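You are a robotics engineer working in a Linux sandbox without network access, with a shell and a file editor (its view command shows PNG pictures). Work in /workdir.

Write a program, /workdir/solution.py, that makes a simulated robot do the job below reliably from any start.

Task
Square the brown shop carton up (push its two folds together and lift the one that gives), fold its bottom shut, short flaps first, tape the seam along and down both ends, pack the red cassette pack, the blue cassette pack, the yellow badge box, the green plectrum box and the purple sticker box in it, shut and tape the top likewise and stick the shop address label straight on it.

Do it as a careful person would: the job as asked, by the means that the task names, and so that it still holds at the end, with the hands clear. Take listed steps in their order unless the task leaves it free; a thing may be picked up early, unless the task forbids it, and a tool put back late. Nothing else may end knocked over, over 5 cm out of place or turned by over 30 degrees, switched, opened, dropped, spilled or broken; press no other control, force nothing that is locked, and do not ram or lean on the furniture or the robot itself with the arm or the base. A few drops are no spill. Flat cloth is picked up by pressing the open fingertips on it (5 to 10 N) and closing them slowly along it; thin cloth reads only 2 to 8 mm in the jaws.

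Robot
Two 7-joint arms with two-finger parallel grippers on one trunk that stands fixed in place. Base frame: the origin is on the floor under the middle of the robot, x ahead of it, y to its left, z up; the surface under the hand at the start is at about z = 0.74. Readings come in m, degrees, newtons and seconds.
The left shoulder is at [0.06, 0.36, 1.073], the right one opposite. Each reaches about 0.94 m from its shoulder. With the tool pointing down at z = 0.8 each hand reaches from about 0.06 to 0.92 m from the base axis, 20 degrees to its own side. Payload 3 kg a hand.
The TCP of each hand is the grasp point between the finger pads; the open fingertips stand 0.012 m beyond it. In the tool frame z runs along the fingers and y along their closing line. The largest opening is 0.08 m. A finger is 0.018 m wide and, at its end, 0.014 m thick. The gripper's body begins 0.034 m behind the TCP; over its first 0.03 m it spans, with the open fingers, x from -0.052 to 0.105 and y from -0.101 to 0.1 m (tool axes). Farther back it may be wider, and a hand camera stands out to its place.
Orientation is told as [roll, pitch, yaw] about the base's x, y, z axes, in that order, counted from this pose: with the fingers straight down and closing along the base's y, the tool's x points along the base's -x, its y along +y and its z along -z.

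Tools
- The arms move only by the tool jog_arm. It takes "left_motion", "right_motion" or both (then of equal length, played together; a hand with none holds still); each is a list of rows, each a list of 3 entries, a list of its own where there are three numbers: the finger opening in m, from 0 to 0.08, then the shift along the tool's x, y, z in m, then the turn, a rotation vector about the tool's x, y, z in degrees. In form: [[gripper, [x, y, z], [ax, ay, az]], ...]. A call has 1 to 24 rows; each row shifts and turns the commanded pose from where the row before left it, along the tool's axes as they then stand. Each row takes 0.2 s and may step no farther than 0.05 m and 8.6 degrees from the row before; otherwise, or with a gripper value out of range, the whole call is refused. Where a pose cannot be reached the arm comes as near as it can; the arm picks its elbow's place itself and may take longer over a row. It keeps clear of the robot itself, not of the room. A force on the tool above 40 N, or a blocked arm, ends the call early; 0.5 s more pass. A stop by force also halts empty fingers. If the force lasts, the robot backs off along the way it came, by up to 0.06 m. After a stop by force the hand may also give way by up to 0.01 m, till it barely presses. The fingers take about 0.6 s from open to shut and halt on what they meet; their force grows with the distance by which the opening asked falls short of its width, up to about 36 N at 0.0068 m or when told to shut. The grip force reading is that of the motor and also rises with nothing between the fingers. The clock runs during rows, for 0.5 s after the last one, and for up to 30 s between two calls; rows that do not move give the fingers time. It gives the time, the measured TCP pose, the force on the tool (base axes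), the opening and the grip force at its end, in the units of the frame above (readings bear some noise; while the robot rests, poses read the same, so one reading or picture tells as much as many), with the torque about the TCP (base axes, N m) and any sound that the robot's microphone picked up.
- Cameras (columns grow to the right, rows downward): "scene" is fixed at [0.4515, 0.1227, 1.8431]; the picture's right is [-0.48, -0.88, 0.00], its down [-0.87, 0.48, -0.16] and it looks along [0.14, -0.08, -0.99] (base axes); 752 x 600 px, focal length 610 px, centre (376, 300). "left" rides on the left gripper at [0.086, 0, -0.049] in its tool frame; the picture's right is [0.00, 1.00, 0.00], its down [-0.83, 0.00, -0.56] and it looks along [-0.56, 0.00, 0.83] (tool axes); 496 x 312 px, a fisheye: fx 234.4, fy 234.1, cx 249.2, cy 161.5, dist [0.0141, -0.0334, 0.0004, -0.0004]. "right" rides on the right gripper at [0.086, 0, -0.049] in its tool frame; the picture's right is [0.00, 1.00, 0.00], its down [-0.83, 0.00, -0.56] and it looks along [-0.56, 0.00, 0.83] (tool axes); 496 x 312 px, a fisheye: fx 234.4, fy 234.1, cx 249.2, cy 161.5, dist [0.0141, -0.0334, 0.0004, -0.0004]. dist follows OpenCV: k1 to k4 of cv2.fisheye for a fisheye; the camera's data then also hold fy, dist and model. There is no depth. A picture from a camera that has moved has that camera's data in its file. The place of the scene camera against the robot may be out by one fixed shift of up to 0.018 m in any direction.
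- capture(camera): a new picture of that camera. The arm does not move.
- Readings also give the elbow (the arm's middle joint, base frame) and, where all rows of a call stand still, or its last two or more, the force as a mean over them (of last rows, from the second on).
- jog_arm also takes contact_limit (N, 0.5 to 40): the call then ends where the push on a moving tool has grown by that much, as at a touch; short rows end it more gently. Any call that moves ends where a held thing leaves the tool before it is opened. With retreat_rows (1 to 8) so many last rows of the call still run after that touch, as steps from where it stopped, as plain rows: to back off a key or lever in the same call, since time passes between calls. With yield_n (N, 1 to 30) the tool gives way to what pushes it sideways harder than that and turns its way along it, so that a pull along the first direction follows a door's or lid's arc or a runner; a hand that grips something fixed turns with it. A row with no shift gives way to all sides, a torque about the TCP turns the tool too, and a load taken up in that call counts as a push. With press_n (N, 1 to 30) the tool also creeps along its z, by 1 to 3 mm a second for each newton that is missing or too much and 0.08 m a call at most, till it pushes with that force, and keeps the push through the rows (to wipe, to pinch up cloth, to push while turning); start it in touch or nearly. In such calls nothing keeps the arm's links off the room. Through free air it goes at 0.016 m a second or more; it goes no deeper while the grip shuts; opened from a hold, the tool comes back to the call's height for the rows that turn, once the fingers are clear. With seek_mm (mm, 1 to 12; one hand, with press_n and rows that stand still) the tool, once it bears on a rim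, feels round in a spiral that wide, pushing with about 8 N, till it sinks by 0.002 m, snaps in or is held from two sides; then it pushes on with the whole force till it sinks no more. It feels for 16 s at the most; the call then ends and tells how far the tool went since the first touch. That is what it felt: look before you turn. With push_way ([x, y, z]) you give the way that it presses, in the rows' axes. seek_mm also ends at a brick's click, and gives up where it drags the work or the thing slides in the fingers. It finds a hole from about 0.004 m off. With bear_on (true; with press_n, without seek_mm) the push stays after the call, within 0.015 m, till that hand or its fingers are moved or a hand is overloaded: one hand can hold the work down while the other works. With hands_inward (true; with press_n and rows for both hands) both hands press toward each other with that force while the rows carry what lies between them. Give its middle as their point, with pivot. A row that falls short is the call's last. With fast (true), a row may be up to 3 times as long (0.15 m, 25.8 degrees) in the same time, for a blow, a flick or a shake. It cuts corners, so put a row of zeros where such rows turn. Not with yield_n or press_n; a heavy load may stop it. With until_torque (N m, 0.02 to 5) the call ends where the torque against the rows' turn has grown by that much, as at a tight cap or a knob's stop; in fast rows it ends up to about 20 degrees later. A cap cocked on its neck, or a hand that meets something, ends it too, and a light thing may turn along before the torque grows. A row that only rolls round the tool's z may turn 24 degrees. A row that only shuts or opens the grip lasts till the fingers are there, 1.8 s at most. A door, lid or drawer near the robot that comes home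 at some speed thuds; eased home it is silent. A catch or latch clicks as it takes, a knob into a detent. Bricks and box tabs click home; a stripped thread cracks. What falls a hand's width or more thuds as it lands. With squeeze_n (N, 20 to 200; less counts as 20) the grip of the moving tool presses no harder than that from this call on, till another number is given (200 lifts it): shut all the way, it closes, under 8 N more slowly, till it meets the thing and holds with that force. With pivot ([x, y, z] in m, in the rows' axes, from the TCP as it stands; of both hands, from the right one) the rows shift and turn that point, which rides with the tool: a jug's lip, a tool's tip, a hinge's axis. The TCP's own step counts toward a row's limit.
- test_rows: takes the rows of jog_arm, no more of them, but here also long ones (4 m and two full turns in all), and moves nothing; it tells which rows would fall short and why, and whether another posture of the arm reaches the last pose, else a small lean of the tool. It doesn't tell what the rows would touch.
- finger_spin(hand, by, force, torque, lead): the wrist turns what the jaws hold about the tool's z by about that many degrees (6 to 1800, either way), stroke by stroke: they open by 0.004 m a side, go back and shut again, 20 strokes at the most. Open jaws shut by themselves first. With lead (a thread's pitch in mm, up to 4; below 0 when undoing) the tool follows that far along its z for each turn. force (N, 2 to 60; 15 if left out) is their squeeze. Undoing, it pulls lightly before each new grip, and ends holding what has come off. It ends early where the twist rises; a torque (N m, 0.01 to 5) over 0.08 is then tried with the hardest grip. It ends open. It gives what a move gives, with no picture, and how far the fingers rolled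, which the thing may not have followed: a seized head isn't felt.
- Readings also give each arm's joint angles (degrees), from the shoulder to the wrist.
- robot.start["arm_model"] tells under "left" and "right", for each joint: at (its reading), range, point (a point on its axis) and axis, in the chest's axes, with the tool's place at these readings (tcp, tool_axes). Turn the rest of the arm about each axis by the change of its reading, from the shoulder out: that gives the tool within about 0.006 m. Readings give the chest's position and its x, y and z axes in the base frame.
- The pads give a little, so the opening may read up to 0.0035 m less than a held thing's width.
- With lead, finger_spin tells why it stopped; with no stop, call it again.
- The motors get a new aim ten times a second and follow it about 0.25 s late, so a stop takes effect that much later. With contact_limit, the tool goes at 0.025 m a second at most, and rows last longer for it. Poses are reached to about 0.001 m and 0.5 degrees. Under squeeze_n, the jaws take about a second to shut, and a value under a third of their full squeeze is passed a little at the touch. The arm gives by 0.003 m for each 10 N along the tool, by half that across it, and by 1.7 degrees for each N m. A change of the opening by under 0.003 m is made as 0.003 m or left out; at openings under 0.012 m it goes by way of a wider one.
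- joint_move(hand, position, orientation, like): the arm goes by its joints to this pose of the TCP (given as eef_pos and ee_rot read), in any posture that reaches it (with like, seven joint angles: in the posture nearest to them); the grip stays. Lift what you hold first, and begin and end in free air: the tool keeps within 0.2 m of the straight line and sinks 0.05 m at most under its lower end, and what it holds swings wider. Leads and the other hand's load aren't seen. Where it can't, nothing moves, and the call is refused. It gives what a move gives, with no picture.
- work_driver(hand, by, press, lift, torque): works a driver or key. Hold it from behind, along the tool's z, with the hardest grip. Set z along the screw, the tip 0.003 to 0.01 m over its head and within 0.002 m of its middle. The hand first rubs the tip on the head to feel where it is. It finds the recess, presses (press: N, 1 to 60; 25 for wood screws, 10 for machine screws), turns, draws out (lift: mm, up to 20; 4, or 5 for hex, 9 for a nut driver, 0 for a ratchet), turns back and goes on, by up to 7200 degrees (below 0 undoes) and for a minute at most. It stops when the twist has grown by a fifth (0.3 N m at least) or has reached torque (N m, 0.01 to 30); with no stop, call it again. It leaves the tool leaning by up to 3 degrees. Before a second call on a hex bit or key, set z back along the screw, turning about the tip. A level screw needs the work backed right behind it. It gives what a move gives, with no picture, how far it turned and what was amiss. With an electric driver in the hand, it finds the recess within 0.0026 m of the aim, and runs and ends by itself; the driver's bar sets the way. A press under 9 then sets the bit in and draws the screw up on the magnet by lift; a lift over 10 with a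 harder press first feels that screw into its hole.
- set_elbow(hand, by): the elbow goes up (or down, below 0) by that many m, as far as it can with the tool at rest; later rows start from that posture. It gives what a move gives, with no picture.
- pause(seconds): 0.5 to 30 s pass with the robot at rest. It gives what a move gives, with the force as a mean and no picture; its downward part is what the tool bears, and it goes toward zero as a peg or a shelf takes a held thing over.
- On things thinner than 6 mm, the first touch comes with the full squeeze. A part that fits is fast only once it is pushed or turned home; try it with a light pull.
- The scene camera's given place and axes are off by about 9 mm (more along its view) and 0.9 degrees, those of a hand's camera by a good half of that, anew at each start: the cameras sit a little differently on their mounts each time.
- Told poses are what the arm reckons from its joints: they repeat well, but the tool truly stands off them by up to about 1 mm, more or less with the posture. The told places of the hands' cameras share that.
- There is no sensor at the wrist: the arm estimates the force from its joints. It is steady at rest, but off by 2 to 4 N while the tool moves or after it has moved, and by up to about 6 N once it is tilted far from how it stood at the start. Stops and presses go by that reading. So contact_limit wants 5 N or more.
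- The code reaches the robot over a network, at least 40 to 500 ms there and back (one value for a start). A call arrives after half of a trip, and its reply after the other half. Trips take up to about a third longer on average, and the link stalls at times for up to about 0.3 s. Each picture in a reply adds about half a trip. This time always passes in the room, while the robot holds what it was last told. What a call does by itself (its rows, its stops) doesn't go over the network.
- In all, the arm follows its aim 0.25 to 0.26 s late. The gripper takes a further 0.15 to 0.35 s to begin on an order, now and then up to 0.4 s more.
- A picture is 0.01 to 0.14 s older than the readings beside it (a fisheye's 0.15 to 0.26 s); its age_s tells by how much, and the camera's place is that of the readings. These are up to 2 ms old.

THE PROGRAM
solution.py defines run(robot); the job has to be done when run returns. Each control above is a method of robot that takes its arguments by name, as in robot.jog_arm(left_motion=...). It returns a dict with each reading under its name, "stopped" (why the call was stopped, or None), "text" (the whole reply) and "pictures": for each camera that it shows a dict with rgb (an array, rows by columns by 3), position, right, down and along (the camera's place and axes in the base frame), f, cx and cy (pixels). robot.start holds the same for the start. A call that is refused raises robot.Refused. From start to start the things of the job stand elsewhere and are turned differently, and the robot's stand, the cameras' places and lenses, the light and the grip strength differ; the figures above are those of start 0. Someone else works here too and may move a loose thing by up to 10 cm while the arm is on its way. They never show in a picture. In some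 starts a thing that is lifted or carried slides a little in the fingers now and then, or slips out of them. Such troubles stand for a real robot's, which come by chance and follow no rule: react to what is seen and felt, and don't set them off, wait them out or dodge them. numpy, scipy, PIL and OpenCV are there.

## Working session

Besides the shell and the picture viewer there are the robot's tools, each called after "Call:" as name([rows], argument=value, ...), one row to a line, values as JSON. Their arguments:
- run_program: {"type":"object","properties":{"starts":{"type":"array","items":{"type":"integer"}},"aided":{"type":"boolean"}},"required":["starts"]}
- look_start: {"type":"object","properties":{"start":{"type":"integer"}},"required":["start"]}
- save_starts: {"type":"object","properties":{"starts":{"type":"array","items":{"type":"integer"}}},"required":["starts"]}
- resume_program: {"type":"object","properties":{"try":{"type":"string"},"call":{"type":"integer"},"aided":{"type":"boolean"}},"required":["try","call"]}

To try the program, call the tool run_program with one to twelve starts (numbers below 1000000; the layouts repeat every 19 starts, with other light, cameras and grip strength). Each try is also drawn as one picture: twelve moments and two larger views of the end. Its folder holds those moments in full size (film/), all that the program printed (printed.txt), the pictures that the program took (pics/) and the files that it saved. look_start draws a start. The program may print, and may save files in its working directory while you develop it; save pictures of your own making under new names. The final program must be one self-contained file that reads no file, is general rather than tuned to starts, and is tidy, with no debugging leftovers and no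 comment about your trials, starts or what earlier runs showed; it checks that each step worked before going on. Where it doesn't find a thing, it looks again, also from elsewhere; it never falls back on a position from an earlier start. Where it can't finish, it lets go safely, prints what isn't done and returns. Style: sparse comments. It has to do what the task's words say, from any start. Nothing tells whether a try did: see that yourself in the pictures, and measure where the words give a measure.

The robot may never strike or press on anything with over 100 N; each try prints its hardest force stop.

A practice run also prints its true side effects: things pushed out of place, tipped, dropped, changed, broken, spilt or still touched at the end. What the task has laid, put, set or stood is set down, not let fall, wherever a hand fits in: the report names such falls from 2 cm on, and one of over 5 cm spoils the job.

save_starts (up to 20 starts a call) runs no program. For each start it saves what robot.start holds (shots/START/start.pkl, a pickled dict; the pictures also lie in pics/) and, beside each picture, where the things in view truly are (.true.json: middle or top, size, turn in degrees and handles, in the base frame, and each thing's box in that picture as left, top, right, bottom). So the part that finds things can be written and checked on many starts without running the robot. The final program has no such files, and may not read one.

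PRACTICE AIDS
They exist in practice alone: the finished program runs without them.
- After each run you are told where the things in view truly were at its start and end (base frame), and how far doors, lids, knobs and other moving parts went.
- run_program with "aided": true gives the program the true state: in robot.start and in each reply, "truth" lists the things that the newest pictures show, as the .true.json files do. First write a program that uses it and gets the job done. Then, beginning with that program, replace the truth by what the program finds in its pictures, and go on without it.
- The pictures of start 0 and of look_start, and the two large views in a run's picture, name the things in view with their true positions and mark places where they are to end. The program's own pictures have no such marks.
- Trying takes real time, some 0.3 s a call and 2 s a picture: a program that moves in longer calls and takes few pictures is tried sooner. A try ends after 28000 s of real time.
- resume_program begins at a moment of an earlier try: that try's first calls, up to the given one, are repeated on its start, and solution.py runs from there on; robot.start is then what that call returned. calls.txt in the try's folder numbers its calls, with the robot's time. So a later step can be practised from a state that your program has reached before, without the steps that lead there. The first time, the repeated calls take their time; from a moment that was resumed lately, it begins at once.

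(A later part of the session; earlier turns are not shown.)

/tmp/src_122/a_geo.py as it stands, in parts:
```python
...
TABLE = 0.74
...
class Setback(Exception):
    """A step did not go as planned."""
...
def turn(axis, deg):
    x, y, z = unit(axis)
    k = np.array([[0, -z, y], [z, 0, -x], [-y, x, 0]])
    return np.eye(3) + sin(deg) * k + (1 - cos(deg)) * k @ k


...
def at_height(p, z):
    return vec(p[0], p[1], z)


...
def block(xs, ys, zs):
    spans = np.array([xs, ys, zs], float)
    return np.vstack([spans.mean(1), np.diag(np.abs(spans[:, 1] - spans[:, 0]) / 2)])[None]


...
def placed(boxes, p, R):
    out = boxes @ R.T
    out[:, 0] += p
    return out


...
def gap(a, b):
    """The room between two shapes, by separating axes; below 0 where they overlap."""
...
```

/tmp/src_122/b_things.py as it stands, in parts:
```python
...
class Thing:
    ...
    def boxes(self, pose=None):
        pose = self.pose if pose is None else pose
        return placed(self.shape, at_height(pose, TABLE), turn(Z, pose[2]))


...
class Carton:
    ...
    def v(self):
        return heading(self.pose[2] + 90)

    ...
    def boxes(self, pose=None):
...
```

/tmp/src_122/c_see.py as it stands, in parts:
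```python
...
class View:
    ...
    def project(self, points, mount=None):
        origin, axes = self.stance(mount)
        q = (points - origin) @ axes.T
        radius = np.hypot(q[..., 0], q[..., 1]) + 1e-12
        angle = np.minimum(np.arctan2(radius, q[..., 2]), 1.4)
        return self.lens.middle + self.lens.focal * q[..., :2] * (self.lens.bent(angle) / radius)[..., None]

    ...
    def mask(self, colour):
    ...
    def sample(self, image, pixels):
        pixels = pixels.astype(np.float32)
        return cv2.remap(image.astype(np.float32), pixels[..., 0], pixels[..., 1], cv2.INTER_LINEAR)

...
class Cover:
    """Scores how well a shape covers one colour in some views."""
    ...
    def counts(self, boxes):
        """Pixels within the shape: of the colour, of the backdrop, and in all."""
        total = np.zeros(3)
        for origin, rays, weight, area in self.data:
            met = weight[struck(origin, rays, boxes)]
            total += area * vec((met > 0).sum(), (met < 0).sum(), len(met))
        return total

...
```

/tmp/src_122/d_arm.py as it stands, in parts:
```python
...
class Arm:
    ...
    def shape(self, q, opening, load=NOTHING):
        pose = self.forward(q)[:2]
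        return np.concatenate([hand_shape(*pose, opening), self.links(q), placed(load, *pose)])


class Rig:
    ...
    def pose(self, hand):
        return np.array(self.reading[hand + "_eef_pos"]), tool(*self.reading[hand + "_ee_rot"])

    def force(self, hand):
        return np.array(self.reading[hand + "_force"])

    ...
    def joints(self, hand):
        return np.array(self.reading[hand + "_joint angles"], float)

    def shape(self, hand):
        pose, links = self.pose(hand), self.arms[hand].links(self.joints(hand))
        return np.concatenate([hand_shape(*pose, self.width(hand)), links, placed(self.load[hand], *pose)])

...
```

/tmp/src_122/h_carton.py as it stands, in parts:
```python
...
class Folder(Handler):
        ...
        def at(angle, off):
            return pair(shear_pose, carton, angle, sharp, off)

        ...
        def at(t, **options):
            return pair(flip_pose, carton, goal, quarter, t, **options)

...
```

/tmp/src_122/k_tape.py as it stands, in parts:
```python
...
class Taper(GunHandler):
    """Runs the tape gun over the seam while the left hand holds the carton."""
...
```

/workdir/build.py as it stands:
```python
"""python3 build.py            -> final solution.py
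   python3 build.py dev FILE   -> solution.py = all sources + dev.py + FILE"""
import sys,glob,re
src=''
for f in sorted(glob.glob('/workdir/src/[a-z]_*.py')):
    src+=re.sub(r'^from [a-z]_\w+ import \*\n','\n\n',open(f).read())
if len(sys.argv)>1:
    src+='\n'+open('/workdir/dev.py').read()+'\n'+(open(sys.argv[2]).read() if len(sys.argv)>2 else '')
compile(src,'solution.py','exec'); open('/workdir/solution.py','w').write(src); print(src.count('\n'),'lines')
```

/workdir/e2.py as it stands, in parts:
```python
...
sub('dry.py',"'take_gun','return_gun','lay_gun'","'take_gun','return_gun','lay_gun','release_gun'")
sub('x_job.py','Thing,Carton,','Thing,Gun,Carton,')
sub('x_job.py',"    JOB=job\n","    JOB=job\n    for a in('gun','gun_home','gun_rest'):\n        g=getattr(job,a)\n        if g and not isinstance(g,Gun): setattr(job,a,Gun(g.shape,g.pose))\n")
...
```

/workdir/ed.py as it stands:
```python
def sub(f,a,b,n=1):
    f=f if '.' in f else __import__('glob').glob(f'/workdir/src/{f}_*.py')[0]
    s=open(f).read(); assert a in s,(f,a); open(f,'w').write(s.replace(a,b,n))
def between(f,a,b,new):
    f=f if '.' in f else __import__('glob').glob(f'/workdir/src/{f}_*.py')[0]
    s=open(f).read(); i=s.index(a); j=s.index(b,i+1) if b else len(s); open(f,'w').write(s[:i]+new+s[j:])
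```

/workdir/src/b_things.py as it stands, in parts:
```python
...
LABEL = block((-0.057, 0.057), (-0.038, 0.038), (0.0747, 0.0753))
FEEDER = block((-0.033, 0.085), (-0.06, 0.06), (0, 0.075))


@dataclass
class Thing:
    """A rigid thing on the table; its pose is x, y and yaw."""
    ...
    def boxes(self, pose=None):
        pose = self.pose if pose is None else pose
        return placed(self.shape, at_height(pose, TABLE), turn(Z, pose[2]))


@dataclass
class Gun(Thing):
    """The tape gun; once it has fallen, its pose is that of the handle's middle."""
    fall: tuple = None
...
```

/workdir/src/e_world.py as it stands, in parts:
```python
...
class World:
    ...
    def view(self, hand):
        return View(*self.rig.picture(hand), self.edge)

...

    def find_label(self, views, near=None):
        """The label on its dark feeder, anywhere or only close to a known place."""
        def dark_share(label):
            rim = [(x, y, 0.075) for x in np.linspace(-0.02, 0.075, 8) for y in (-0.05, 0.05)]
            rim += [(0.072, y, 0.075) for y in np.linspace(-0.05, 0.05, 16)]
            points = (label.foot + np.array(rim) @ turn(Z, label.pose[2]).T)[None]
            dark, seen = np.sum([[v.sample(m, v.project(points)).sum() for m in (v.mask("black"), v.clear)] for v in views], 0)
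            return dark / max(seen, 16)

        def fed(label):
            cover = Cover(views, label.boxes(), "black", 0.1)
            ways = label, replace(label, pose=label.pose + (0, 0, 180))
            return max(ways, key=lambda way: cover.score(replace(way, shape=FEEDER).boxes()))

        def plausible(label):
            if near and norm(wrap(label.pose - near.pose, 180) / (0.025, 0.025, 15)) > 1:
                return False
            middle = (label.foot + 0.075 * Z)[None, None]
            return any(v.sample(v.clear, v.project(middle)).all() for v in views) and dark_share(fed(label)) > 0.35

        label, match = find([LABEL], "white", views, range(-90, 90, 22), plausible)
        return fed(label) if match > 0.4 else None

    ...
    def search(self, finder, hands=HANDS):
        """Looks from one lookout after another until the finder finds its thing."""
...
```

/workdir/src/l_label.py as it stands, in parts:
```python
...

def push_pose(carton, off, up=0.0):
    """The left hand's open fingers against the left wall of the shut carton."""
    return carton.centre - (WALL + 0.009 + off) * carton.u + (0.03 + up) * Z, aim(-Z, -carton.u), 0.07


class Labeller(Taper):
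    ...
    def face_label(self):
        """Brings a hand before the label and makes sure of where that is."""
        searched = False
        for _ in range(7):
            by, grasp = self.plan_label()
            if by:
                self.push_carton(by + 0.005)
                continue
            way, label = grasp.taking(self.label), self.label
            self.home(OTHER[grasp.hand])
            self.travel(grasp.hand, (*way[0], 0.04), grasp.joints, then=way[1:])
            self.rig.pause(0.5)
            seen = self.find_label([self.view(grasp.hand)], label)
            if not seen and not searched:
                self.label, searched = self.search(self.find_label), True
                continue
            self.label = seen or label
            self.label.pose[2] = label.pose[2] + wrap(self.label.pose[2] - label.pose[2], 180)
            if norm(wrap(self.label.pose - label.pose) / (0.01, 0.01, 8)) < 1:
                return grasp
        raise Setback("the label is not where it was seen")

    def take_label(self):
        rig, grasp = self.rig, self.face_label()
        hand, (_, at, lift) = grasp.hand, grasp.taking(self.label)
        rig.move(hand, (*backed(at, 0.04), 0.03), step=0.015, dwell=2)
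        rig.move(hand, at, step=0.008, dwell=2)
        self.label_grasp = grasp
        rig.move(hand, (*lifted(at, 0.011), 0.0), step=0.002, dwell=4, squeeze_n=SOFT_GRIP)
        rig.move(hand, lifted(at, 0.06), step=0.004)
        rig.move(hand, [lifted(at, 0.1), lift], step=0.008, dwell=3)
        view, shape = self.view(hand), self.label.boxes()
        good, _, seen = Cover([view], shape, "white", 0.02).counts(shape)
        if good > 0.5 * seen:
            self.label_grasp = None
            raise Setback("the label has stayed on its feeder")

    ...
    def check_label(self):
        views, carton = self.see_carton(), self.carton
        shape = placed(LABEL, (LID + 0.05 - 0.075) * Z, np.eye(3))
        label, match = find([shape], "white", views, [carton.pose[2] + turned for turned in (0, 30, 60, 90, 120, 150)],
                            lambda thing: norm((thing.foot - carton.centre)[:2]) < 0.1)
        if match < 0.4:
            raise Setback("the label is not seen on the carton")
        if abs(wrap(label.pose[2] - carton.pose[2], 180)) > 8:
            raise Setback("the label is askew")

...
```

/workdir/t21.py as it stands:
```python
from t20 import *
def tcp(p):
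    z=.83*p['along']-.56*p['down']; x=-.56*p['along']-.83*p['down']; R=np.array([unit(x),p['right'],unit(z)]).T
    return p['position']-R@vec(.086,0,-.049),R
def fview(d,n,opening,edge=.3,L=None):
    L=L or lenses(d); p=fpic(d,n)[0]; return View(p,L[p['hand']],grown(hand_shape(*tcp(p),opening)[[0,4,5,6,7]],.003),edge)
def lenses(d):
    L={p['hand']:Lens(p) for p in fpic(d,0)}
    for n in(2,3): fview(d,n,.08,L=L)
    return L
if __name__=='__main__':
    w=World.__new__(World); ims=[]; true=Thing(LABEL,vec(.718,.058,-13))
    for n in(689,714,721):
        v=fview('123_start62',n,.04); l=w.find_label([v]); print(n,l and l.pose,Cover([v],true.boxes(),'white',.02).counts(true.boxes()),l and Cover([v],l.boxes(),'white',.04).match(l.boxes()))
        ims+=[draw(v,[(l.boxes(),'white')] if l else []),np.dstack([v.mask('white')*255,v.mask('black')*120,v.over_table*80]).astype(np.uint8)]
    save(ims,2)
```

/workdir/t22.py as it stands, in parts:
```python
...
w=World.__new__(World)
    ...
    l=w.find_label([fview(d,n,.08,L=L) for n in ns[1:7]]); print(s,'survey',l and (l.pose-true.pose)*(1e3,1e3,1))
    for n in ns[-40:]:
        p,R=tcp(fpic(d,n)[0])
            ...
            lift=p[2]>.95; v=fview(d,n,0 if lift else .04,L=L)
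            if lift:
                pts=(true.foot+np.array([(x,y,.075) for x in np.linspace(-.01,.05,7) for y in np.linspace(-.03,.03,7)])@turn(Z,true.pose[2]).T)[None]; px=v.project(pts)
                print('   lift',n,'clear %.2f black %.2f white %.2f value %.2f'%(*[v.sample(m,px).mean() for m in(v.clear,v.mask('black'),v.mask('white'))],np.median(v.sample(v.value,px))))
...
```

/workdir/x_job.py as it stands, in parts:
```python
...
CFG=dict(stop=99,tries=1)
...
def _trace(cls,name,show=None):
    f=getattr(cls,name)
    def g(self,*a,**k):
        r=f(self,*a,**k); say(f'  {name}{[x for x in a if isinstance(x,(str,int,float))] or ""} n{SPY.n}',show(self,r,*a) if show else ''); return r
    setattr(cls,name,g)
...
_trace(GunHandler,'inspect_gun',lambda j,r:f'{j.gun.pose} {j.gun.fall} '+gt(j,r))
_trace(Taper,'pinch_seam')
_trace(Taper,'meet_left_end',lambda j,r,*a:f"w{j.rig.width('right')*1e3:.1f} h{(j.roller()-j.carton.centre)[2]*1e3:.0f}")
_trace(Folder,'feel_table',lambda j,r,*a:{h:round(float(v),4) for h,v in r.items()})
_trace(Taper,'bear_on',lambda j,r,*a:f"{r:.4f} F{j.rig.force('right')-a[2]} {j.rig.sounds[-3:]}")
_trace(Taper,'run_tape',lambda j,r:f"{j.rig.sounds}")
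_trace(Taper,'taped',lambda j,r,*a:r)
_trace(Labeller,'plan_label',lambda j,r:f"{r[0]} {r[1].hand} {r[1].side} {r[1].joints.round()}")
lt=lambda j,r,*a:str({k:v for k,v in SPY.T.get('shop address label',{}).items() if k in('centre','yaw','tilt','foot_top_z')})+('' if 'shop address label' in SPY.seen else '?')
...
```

```bash
cd /workdir; python3 - <<'E'
from ed import *
between('e','    def find_label(self','        def fed(label):','''    def find_label(self, views, near=None):
        """The label on its dark feeder, anywhere or only close to a known place."""
        def dark_share(label):
            points = label.spots(FEEDER_RIM)
            dark, seen = np.sum([[v.sample(m, v.project(points)).sum() for m in (v.mask("black"), v.clear)] for v in views], 0)
            return dark / max(seen, 16)

''')
sub('e','''            middle = (label.foot + 0.075 * Z)[None, None]
''','''            middle = label.spots([(0, 0, 0.075)])
''')
sub('b','''FEEDER = block((-0.033, 0.085), (-0.06, 0.06), (0, 0.075))
''','''FEEDER = block((-0.033, 0.085), (-0.06, 0.06), (0, 0.075))
FEEDER_RIM = [(x, y, 0.075) for x in np.linspace(-0.02, 0.075, 8) for y in (-0.05, 0.05)]
FEEDER_RIM += [(0.072, y, 0.075) for y in np.linspace(-0.05, 0.05, 16)]
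FEEDER_BED = [(x, y, 0.075) for x in np.linspace(-0.01, 0.05, 7) for y in np.linspace(-0.03, 0.03, 7)]
''')
sub('b','''        return placed(self.shape, at_height(pose, TABLE), turn(Z, pose[2]))
''','''        return placed(self.shape, at_height(pose, TABLE), turn(Z, pose[2]))

    def spots(self, points):
        """Points given in the thing's own axes, as one row to sample a picture at."""
        return (self.foot + np.array(points) @ turn(Z, self.pose[2]).T)[None]
''')
sub('l','''def push_pose(''','''def on_feeder(view, label):
    """Whether the label's place is much lighter than the feeder around it, which also tells in a shadow."""
    bed, rim = (np.median(view.sample(view.value, view.project(label.spots(spots)))) for spots in (FEEDER_BED, FEEDER_RIM))
    return bed > 1.7 * rim


def push_pose(''')
sub('l','''            seen = self.find_label([self.view(grasp.hand)], label)
            if not seen and not searched:
''','''            view = self.view(grasp.hand)
            seen = self.find_label([view], label)
            if not (seen or searched or on_feeder(view, label)):
''')
sub('l','''        view, shape = self.view(hand), self.label.boxes()
        good, _, seen = Cover([view], shape, "white", 0.02).counts(shape)
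        if good > 0.5 * seen:
''','''        if on_feeder(self.view(hand), self.label):
''')
sub('l','''        if match < 0.4:
            raise Setback("the label is not seen on the carton")
''','''        if match < 0.4:
            self.label, self.label_laid = self.search(self.find_label), False
            raise Setback("the label is still on its feeder")
''')
sub('t22.py','''            if lift:
''','''            print('      ratio %.2f'%np.divide(*(np.median(v.sample(v.value,v.project(true.spots(s)))) for s in(FEEDER_BED,FEEDER_RIM))),end='')
            if lift:
''')
sub('t22.py','''    for n in ns[-40:]:''','''    print('      end views',[k and k.pose for k in(w.find_label([fview(d,n,.08,L=L)]) for n in ns[-2:])],'lookouts',[k and ((k.pose-true.pose)*(1e3,1e3,1)).round() for k in(w.find_label([fview(d,n,.08,L=L)]) for n in ns[1:5])])
    for n in ns[-40:]:''')
E
python3 t22.py | cut -c1-230; python3 - <<'E'
L=[l.split() for l in open('/workdir/runs/123_start59/calls.txt')]
print(' '.join(f"{l[0]}:{l[3][:2]}{float(l[1])-float(p[1]):.1f}" for p,l in zip(L[175:275],L[176:276])))
L=[l.split() for l in open('/workdir/runs/123_start58/calls.txt')]
print(' '.join(f"{l[0]}:{l[3][:2]}{float(l[1])-float(p[1]):.1f}" for p,l in zip(L[205:295],L[206:296])))
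E
```

```text
50 survey [-1.459 -1.657 -0.239]
      end views [None, None] lookouts [array([ 1., -2., -0.]), None, array([-4., -2., -0.]), array([-1.,  1.,  0.])]
      ratio 4.98   look 795 [ 0.697 -2.473 -0.363] [ 0.697 -2.473 -0.363]
      ratio 0.89   lift 802 clear 1.00 black 1.00 white 0.00 value 0.36
52 survey [-0.808 -1.003 -0.565]
      end views [None, None] lookouts [None, None, None, None]
      ratio 3.76   look 729 None None
      ratio 0.98   lift 735 clear 1.00 black 1.00 white 0.00 value 0.45
54 survey [ 4.777 -1.206  0.385]
      end views [None, None] lookouts [array([5., 1., 1.]), array([-10., -12.,   1.]), array([-0., -2.,  0.]), array([ -8., -15.,   1.])]
      ratio 4.42   look 642 [-1.794 -2.533  0.435] [-1.794 -2.533  0.435]
      ratio 0.94   lift 648 clear 1.00 black 1.00 white 0.00 value 0.38
56 survey [-2.782 -6.483  0.484]
      end views [None, None] lookouts [array([-6., -6.,  0.]), None, array([-3., -7.,  0.]), array([ 4., -8.,  0.])]
      ratio 3.62   look 690 [10.726  1.859 -0.041] [10.726  1.859 -0.041]
      ratio 1.01   lift 696 clear 1.00 black 0.43 white 0.00 value 0.51
58 survey [ 8.041 -3.995  0.639]
      end views [None, None] lookouts [array([11., -3.,  1.]), None, array([ 8., -4.,  0.]), array([-8., 15.,  0.])]
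      ratio 2.15   look 657 [3.695 4.739 0.837] [3.695 4.739 0.837]
      ratio 1.00   lift 663 clear 1.00 black 0.36 white 0.00 value 0.51
59 survey [ 6.949  5.762 -1.064]
      end views [None, None] lookouts [None, None, array([4., 9., 0.]), array([ 1., -2., -1.])]
      ratio 2.86   look 674 [-6.746  7.566 -0.072] [-6.746  7.566 -0.072]
      ratio 0.63   lift 680 clear 1.00 black 0.41 white 0.00 value 0.51
68 survey [ 1.083  8.221 -0.105]
      end views [None, None] lookouts [array([-7.,  5.,  1.]), None, array([-12.,   3.,   0.]), None]
      ratio 4.50   look 679 None None
      ratio 0.80   lift 685 clear 1.00 black 1.00 white 0.00 value 0.21
66 survey [-1.947 -1.828 -0.531]
      end views [None, None] lookouts [None, None, array([  4., -14.,  -1.]), array([-6., -1.,  0.])]
      ratio 1.05   look 698 [ 8.51   4.918 -0.159] [ 8.51   4.918 -0.159]
      ratio 1.00   lift 705 clear 1.00 black 1.00 white 0.00 value 0.39
62 survey [-2.718  0.679 -0.099]
      end views [None, None] lookouts [array([-2.,  1., -0.]), None, array([-4.,  0., -0.]), array([-5., 11.,  0.])]
      ratio 4.18   look 689 [-0.551 -0.895 -0.306] [  76.708 -133.66     3.67 ]
      ratio 4.31   look 714 None None
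      ratio 4.51   lift 721 clear 1.00 black 0.04 white 0.03 value 1.10
70 survey [-2.215 -7.883 -1.835]
      end views [None, None] lookouts [None, None, array([ 6., -6., -0.]), array([-1., -5.,  1.])]
      ratio 4.19   look 684 [2.248 4.517 0.454] [2.248 4.517 0.454]
      ratio 0.91   lift 691 clear 1.00 black 1.00 white 0.00 value 0.40
177:jo2.0 178:jo1.9 179:pa1.3 180:ca0.4 181:ca0.5 182:jo2.3 183:jo1.7 184:pa1.3 185:ca0.4 186:jo2.8 187:jo2.8 188:jo3.2 189:jo1.9 190:jo1.4 191:jo2.0 192:jo1.8 193:jo1.8 194:jo1.9 195:jo1.8 196:jo1.2 197:pa1.3 198:ca0.3 199:jo2.7 200:jo2.3 201:jo3.7 202:jo2.9 203:jo2.2 204:jo3.7 205:jo3.4 206:jo3.0 207:jo2.3 208:jo3.4 209:jo2.3 210:jo4.7 211:jo4.6 212:jo3.5 213:jo4.6 214:jo2.0 215:jo4.2 216:jo1.9 217:jo1.2 218:jo3.1 219:jo4.7 220:jo4.4 221:jo4.0 222:jo2.1 223:jo2.0 224:jo2.2 225:jo1.8 226:jo1.8 227:jo1.9 228:jo1.4 229:jo1.9 230:jo3.5 231:jo1.4 232:jo1.8 233:jo2.5 234:jo2.1 235:jo2.2 236:jo2.1 237:jo2.0 238:pa1.4 239:ca0.3 240:ca0.6 241:jo1.7 242:jo1.0 243:pa1.3 244:ca0.3 245:ca0.5 246:jo3.4 247:jo2.1 248:jo2.0 249:jo2.0 250:jo2.0 251:jo5.2 252:jo2.2 253:jo2.2 254:jo2.1 255:pa1.4 256:ca0.3 257:ca0.5 258:jo3.6 259:jo3.1 260:jo5.4 261:jo1.9 262:jo3.0 263:jo1.8 264:jo1.4 265:pa1.4 266:ca0.3 267:ca0.4 268:jo3.4 269:jo3.1 270:jo5.5 271:jo1.8 272:jo2.3 273:jo1.5 274:jo1.2 275:pa1.3 276:ca0.3
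207:jo2.7 208:jo2.7 209:jo3.1 210:jo1.7 211:jo1.5 212:jo1.7 213:jo1.6 214:jo1.7 215:jo1.7 216:jo2.0 217:jo1.1 218:pa1.1 219:ca0.2 220:jo2.6 221:jo2.2 222:jo2.1 223:jo3.1 224:jo2.7 225:jo2.2 226:jo3.5 227:jo3.3 228:jo2.9 229:jo2.1 230:jo2.5 231:jo2.1 232:jo2.0 233:jo2.0 234:jo4.5 235:jo4.5 236:jo3.3 237:jo4.5 238:jo1.9 239:jo3.9 240:jo1.7 241:jo1.1 242:jo1.1 243:jo1.1 244:jo3.1 245:jo2.9 246:jo2.1 247:jo2.0 248:jo1.3 249:jo1.0 250:jo4.4 251:jo3.0 252:jo2.0 253:jo2.0 254:jo2.3 255:jo2.1 256:jo1.7 257:jo1.8 258:jo1.5 259:jo1.5 260:jo1.4 261:jo1.8 262:jo2.7 263:jo1.3 264:jo1.7 265:jo2.3 266:jo1.9 267:jo1.7 268:jo2.3 269:jo1.9 270:jo2.1 271:pa1.2 272:ca0.2 273:ca0.3 274:jo3.0 275:jo1.9 276:jo1.8 277:jo1.9 278:jo1.8 279:jo4.5 280:jo2.1 281:jo2.1 282:jo2.2 283:pa1.2 284:ca0.2 285:ca0.3 286:jo3.3 287:jo2.9 288:jo5.4 289:jo1.6 290:jo2.1 291:jo1.0 292:jo0.9 293:pa1.2 294:ca0.2 295:ca0.3 296:jo3.2
```

```bash
cd /workdir; cat runs/116_start43/printed.txt | cut -c1-160; python3 - <<'E'
from ed import *
between('l','    bed, rim = (np.median','\n\n\ndef push_pose','''    bed, rim = (view.sample(view.value, view.project(label.spots(spots))) for spots in (FEEDER_BED, FEEDER_RIM))
    return np.median(bed) > 1.8 * np.quantile(rim, 0.3)''')
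sub('t22.py',"np.divide(*(np.median(v.sample(v.value,v.project(true.spots(s)))) for s in(FEEDER_BED,FEEDER_RIM)))","np.divide(*(np.quantile(v.sample(v.value,v.project(true.spots(s))),q) for s,q in((FEEDER_BED,.5),(FEEDER_RIM,.3))))")
sub('x_job.py',"_trace(Taper,'pinch_seam')","""_trace(Taper,'pinch_seam')
_fs=Taper.finish_strip
def _fs2(j,rest):
    CFG['verbose']=(0,9999)
    try: _fs(j,rest)
    finally: CFG['verbose']=(0,0)
Taper.finish_strip=_fs2""")
E
sed -i "/end views/d" t22.py; python3 t22.py | grep ratio | cut -c1-30 | paste - - ; cat > cfg.py <<'E'
def _near():
    N='slab bump cam wrist f f f f upper elbow fore plate link7 shoulder g g g'.split(); a,b=JOB.rig.shape('left'),JOB.rig.shape('right')
    return ' '.join(f'L{N[i]}-R{N[j]}:{g*1e3:.0f}' for g,i,j in sorted((gap(a[[i]],b[[j]]),i,j) for i in range(len(a)) for j in range(len(b)))[:3])+f" FL{JOB.rig.force('left').round()} qL{JOB.rig.joints('left').round()}"
CFG.update(stop=5,tries=2,extra=_near)
E
python3 build.py dev x_job.py
```

```text
tape its bottom: stopped in row 8 (left hand): the force on the tool passed its limit at 40 N (the readings are from after the stop); the commanded pose is now 
The carton is packed, taped and labelled.
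      ratio 5.11   look 795 [ 	      ratio 0.94   lift 802 cl
      ratio 3.96   look 729 No	      ratio 1.02   lift 735 cl
      ratio 4.69   look 642 [-	      ratio 0.98   lift 648 cl
      ratio 3.75   look 690 [1	      ratio 1.11   lift 696 cl
      ratio 3.73   look 657 [3	      ratio 1.06   lift 663 cl
      ratio 3.69   look 674 [-	      ratio 0.97   lift 680 cl
      ratio 4.68   look 679 No	      ratio 0.84   lift 685 cl
      ratio 3.94   look 698 [ 	      ratio 1.02   lift 705 cl
      ratio 4.29   look 689 [-	      ratio 5.17   look 714 No
      ratio 5.03   lift 721 cl	      ratio 4.30   look 684 [2
      ratio 0.95   lift 691 cl	
2964 lines
```

Call:
run_program(starts=[59,43], aided=true)

```text
start 59: the program ran to its end; ended at 527 s after 251 calls; force stops 0; side effects: none; picture: runs/124_start59/film.png
truly, at the start (base frame, m): red cassette pack middle [0.571, 0.247, 0.775], turned 91.0 degrees; brown shop carton inside top [0.581, 0.037, 0.823], turned -115.0 degrees; blue cassette pack middle [0.515, 0.424, 0.775], turned 138.0 degrees; yellow badge box middle [0.667, 0.306, 0.757], turned -167.0 degrees; green plectrum box middle [0.711, 0.411, 0.753], turned -137.0 degrees; purple sticker box middle [0.816, -0.082, 0.755], turned -161.0 degrees; shop address label middle [0.798, 0.208, 0.815], turned -127.0 degrees; brown shop carton back bottom flap middle [0.471, -0.088, 0.751], turned to 0.0 degrees (shut 90.0, open 0.0); brown shop carton right bottom flap middle [0.462, -0.117, 0.745], turned to -0.0 degrees (shut 90.0, open 0.0); brown shop carton back wall middle [0.552, -0.125, 0.751], turned to 178.0 degrees (shut 90.0, open 0.0); brown shop carton right wall middle [0.54, -0.153, 0.745], turned to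 2.0 degrees (shut 90.0, open 0.0); brown shop carton front bottom flap middle [0.538, 0.057, 0.742], turned to 0.0 degrees (shut 90.0, open 0.0); brown shop carton back top flap middle [0.633, -0.163, 0.751], turned to 0.0 degrees (shut 90.0, open 0.0); brown shop carton left bottom flap middle [0.554, 0.083, 0.748], turned to 0.0 degrees (shut 90.0, open 0.0); brown shop carton right top flap middle [0.617, -0.188, 0.745], turned to -0.0 degrees (shut 90.0, open 0.0); brown shop carton left wall middle [0.631, 0.047, 0.748], turned to 2.0 degrees (shut 90.0, open 0.0)
truly, at the end (base frame, m): brown shop carton middle [0.443, -0.059, 0.869], turned -87.0 degrees; red cassette pack middle [0.627, 0.51, 0.775], turned 1.0 degrees; brown shop carton inside top [0.525, -0.055, 0.911], turned -87.0 degrees; blue cassette pack middle [0.515, 0.424, 0.775], turned 138.0 degrees; yellow badge box middle [0.667, 0.306, 0.757], turned -167.0 degrees; green plectrum box middle [0.711, 0.411, 0.753], turned -137.0 degrees; purple sticker box middle [0.816, -0.082, 0.755], turned -161.0 degrees; shop address label middle [0.798, 0.208, 0.815], turned -127.0 degrees; brown shop carton left bottom flap middle [0.52, 0.013, 0.913], turned to 90.0 degrees (shut 90.0, open 0.0); brown shop carton right bottom flap middle [0.53, -0.129, 0.913], turned to 90.0 degrees (shut 90.0, open 0.0); brown shop carton left wall middle [0.519, 0.053, 0.869], turned to 87.6 degrees (shut 90.0, open 0.0); brown shop carton right wall middle [0.531, -0.17, 0.869], turned to 87.6 degrees (shut 90.0, open 0.0); brown shop carton front bottom flap middle [0.484, -0.057, 0.917], turned to 90.3 degrees (shut 90.0, open 0.0); brown shop carton back bottom flap middle [0.566, -0.059, 0.917], turned to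 90.3 degrees (shut 90.0, open 0.0); brown shop carton left top flap middle [0.519, 0.053, 0.784], turned to 0.0 degrees (shut 90.0, open 0.0); brown shop carton right top flap middle [0.531, -0.17, 0.784], turned to -0.0 degrees (shut 90.0, open 0.0)
truly, parts that move: brown shop carton back bottom flap turns from 90 (shut) to 0 (open) degrees: 0 at the start, -2 to 90.3 on the way, 90.3 at the end; brown shop carton right bottom flap turns from 90 (shut) to 0 (open) degrees: -0 at the start, -0 to 93.3 on the way, 90 at the end; brown shop carton back wall turns from 90 (shut) to 0 (open) degrees: 178 at the start, 45 to 178 on the way, 92.4 at the end; brown shop carton right wall turns from 90 (shut) to 0 (open) degrees: 2 at the start, 2 to 135 on the way, 87.6 at the end; brown shop carton front bottom flap turns from 90 (shut) to 0 (open) degrees: 0 at the start, -2.7 to 90.3 on the way, 90.3 at the end; brown shop carton back top flap turns from 90 (shut) to 0 (open) degrees: 0 at the start, 0 to 1.1 on the way, 1.1 at the end; brown shop carton left bottom flap turns from 90 (shut) to 0 (open) degrees: 0 at the start, 0 to 92.3 on the way, 90 at the end; brown shop carton right top flap turns from 90 (shut) to 0 (open) degrees: -0 at the start, -0 to -0 on the way, -0 at the end

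start 43: the program ran to its end; ended at 500 s after 271 calls; force stops 0; side effects: none; picture: runs/124_start43/film.png
truly, at the start (base frame, m): brown shop carton middle [0.481, -0.12, 0.742], turned -101.0 degrees; red cassette pack middle [0.44, 0.095, 0.775], turned 75.0 degrees; brown shop carton inside top [0.44, -0.112, 0.823], turned -101.0 degrees; blue cassette pack middle [0.574, 0.16, 0.775], turned 84.0 degrees; yellow badge box middle [0.71, 0.223, 0.757], turned -173.0 degrees; green plectrum box middle [0.684, -0.098, 0.753], turned 129.0 degrees; purple sticker box middle [0.776, -0.09, 0.755], turned -23.0 degrees; shop address label middle [0.718, 0.058, 0.815], turned -103.0 degrees; label feeder middle [0.744, 0.052, 0.777], turned -103.0 degrees; brown shop carton back top flap middle [0.539, -0.293, 0.751], turned to 0.0 degrees (shut 90.0, open 0.0); brown shop carton right top flap middle [0.529, -0.322, 0.745], turned to -0.0 degrees (shut 90.0, open 0.0); brown shop carton front top flap middle [0.569, -0.136, 0.742], turned to 0.0 degrees (shut 90.0, open 0.0); brown shop carton left top flap middle [0.57, -0.106, 0.748], turned to 0.0 degrees (shut 90.0, open 0.0); brown shop carton back wall middle [0.452, -0.277, 0.751], turned to 178.0 degrees (shut 90.0, open 0.0); brown shop carton right wall middle [0.446, -0.306, 0.745], turned to 2.0 degrees (shut 90.0, open 0.0); brown shop carton left wall middle [0.487, -0.09, 0.748], turned to 2.0 degrees (shut 90.0, open 0.0)
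truly, at the end (base frame, m): brown shop carton middle [0.382, -0.057, 0.869], turned -87.0 degrees; red cassette pack middle [0.529, 0.31, 0.775], turned 1.0 degrees; brown shop carton inside top [0.463, -0.053, 0.911], turned -87.0 degrees; blue cassette pack middle [0.689, 0.33, 0.775], turned 0.0 degrees; yellow badge box middle [0.71, 0.223, 0.757], turned -173.0 degrees; green plectrum box middle [0.684, -0.098, 0.753], turned 129.0 degrees; purple sticker box middle [0.776, -0.09, 0.755], turned -23.0 degrees; shop address label middle [0.718, 0.058, 0.815], turned -103.0 degrees; brown shop carton left bottom flap middle [0.459, 0.015, 0.913], turned to 90.0 degrees (shut 90.0, open 0.0); brown shop carton right bottom flap middle [0.468, -0.127, 0.913], turned to 90.0 degrees (shut 90.0, open 0.0); brown shop carton left wall middle [0.459, 0.055, 0.869], turned to 87.7 degrees (shut 90.0, open 0.0); brown shop carton right wall middle [0.469, -0.168, 0.869], turned to 87.7 degrees (shut 90.0, open 0.0); brown shop carton front bottom flap middle [0.422, -0.055, 0.917], turned to 90.3 degrees (shut 90.0, open 0.0); brown shop carton back bottom flap middle [0.505, -0.058, 0.917], turned to 90.3 degrees (shut 90.0, open 0.0); brown shop carton left top flap middle [0.459, 0.055, 0.784], turned to 0.0 degrees (shut 90.0, open 0.0); brown shop carton right top flap middle [0.468, -0.168, 0.784], turned to -0.0 degrees (shut 90.0, open 0.0)
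truly, parts that move: brown shop carton back top flap turns from 90 (shut) to 0 (open) degrees: 0 at the start, 0 to 0.7 on the way, 0.7 at the end; brown shop carton right top flap turns from 90 (shut) to 0 (open) degrees: -0 at the start, -0 to -0 on the way, -0 at the end; brown shop carton front top flap turns from 90 (shut) to 0 (open) degrees: 0 at the start, -1.7 to 0.1 on the way, -1.7 at the end; brown shop carton left top flap turns from 90 (shut) to 0 (open) degrees: 0 at the start, 0 to 0 on the way, 0 at the end; brown shop carton back wall turns from 90 (shut) to 0 (open) degrees: 178 at the start, 45 to 178 on the way, 92.3 at the end; brown shop carton right wall turns from 90 (shut) to 0 (open) degrees: 2 at the start, 2 to 135 on the way, 87.7 at the end; brown shop carton left wall turns from 90 (shut) to 0 (open) degrees: 2 at the start, 2 to 135 on the way, 87.7 at the end; brown shop carton back bottom flap turns from 90 (shut) to 0 (open) degrees: 0 at the start, -2.4 to 90.3 on the way, 90.3 at the end
```

```bash
cd /workdir && ls runs | tail -8 && cat cfg.py && grep -E '^   \.|meet_left|bear_on' runs/124_start*/log.txt | head -120
```

```text
123_start58
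123_start59
123_start62
123_start66
123_start68
123_start70
124_start43
124_start59
def _near():
    N='slab bump cam wrist f f f f upper elbow fore plate link7 shoulder g g g'.split(); a,b=JOB.rig.shape('left'),JOB.rig.shape('right')
    return ' '.join(f'L{N[i]}-R{N[j]}:{g*1e3:.0f}' for g,i,j in sorted((gap(a[[i]],b[[j]]),i,j) for i in range(len(a)) for j in range(len(b)))[:3])+f" FL{JOB.rig.force('left').round()} qL{JOB.rig.joints('left').round()}"
CFG.update(stop=5,tries=2,extra=_near)
runs/124_start43/log.txt:  bear_on[5.5, 10] n229 0.0009 F[-0.1 -7.1  7.9] ['heard: rip', 'heard: rip, rip', 'heard: rip']
runs/124_start43/log.txt:   .240 gap25 y0.50 R 450 230 1000 F1,5,-2 q64,39,11,93,-92,88,-120 Lfore-Rfore:25 Lupper-Rlink7:29 Lshoulder-Rlink7:55 FL[-1.  4. 14.] qL[ 18.  28.  35. 108. -20.  50. -25.]
runs/124_start43/log.txt:   .241 gap25 y0.50 R 449 219 1002 F1,12,-2 q64,37,11,96,-92,88,-118 Lfore-Rfore:25 Lupper-Rlink7:34 Lshoulder-Rlink7:57 FL[ 1. -1. 14.] qL[ 18.  28.  35. 108. -20.  50. -25.]
runs/124_start43/log.txt:  bear_on[4.5, 8.5] n241 0.0000 F[-0.4  7.2  0. ] ['heard: rip, rip, rip', 'heard: rip, rip, rip', 'heard: rip']
runs/124_start43/log.txt:  meet_left_end n241 w22.2 h41
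runs/124_start43/log.txt:   .242 gap30 y0.50 R 450 219 965 F1,12,-2 q64,40,10,95,-92,88,-115 Lfore-Rfore:30 Lupper-Rlink7:50 Lshoulder-Rlink7:60 FL[ 0. -1. 12.] qL[ 18.  28.  35. 108. -20.  50. -25.]
runs/124_start43/log.txt:   .243 gap17 y0.50 R 452 189 996 F0,8,-3 q61,31,11,104,-91,82,-102 Lfore-Rfore:17 Lupper-Rlink7:48 Lcam-Rg:54 FL[ 0. -1. 12.] qL[ 18.  28.  35. 108. -20.  50. -25.]
runs/124_start43/log.txt:   .244 gap11 y0.50 R 453 172 1011 F2,9,-3 q59,26,11,109,-91,79,-96 Lfore-Rfore:11 Lcam-Rg:39 Lupper-Rlink7:58 FL[ 0. -1. 13.] qL[ 18.  28.  35. 108. -20.  50. -25.]
runs/124_start43/log.txt:   .245 gap7 y0.50 R 453 156 1022 F1,9,-2 q58,22,12,113,-91,76,-90 Lfore-Rfore:7 Lcam-Rg:28 Lfore-Rslab:52 FL[ 0. -1. 13.] qL[ 18.  28.  35. 108. -20.  50. -25.]
runs/124_start59/log.txt:   .154 gap135 y0.49 L 487 29 951 F-2,6,-0 q-2,13,24,138,99,62,83 R 488 -151 951 F0,0,7 q17,9,-13,143,87,77,83 Lf-Rf:135 Lf-Rf:155 Lf-Rf:155 FL[-2.  6. -0.] qL[ -2.  13.  24. 138.  99.  62.  83.]
runs/124_start59/log.txt:  bear_on[5.5, 10] n210 0.0000 F[-0.9 -0.9  9.4] ['heard: rip', 'heard: rip, rip', 'heard: rip']
runs/124_start59/log.txt:   .220 gap37 y0.49 R 513 228 1001 F1,-0,-6 q67,42,0,87,-90,80,-122 Lfore-Rfore:37 Lelbow-Rfore:46 Lupper-Rlink7:59 FL[ 0.  3. 16.] qL[ 10.  38.  42.  96. -30.  57. -25.]
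runs/124_start59/log.txt:   .221 gap36 y0.49 R 512 217 1002 F0,10,-6 q67,40,0,90,-90,79,-120 Lfore-Rfore:36 Lelbow-Rfore:47 Lupper-Rlink7:62 FL[ 1. -2. 15.] qL[ 11.  38.  42.  96. -30.  57. -24.]
runs/124_start59/log.txt:   .222 gap36 y0.49 R 512 218 1002 F0,7,-7 q67,40,0,90,-90,80,-120 Lfore-Rfore:36 Lelbow-Rfore:47 Lupper-Rlink7:62 FL[ 1. -1. 16.] qL[ 10.  38.  42.  96. -30.  57. -24.]
runs/124_start59/log.txt:  bear_on[4.5, 8.5] n222 0.0012 F[ 0.2  7.1 -0.9] ['heard: rip, rip, rip', 'heard: rip, rip, rip', 'heard: rip']
runs/124_start59/log.txt:  meet_left_end n222 w21.9 h41
runs/124_start59/log.txt:   .223 gap46 y0.49 R 512 218 964 F-0,7,-5 q67,44,-0,89,-91,80,-118 Lfore-Rfore:46 Lelbow-Rfore:59 Lupper-Rlink7:82 FL[ 0. -0. 16.] qL[ 10.  38.  42.  96. -30.  57. -24.]
runs/124_start59/log.txt:   .224 gap24 y0.49 R 514 187 997 F1,4,-6 q64,34,0,99,-91,74,-104 Lfore-Rfore:24 Lcam-Rg:55 Lelbow-Rfore:63 FL[ 0. -1. 15.] qL[ 10.  38.  42.  96. -30.  57. -24.]
runs/124_start59/log.txt:   .225 gap13 y0.49 R 514 171 1011 F1,5,-6 q63,29,0,104,-91,70,-98 Lfore-Rfore:13 Lcam-Rg:41 Lfore-Rslab:61 FL[ 0. -1. 15.] qL[ 10.  38.  42.  96. -30.  57. -24.]
runs/124_start59/log.txt:   .226 gap6 y0.49 R 515 156 1021 F0,6,-6 q62,25,0,107,-92,68,-92 Lfore-Rfore:6 Lcam-Rg:30 Lfore-Rslab:43 FL[ 0. -1. 15.] qL[ 10.  38.  42.  96. -30.  57. -24.]
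```

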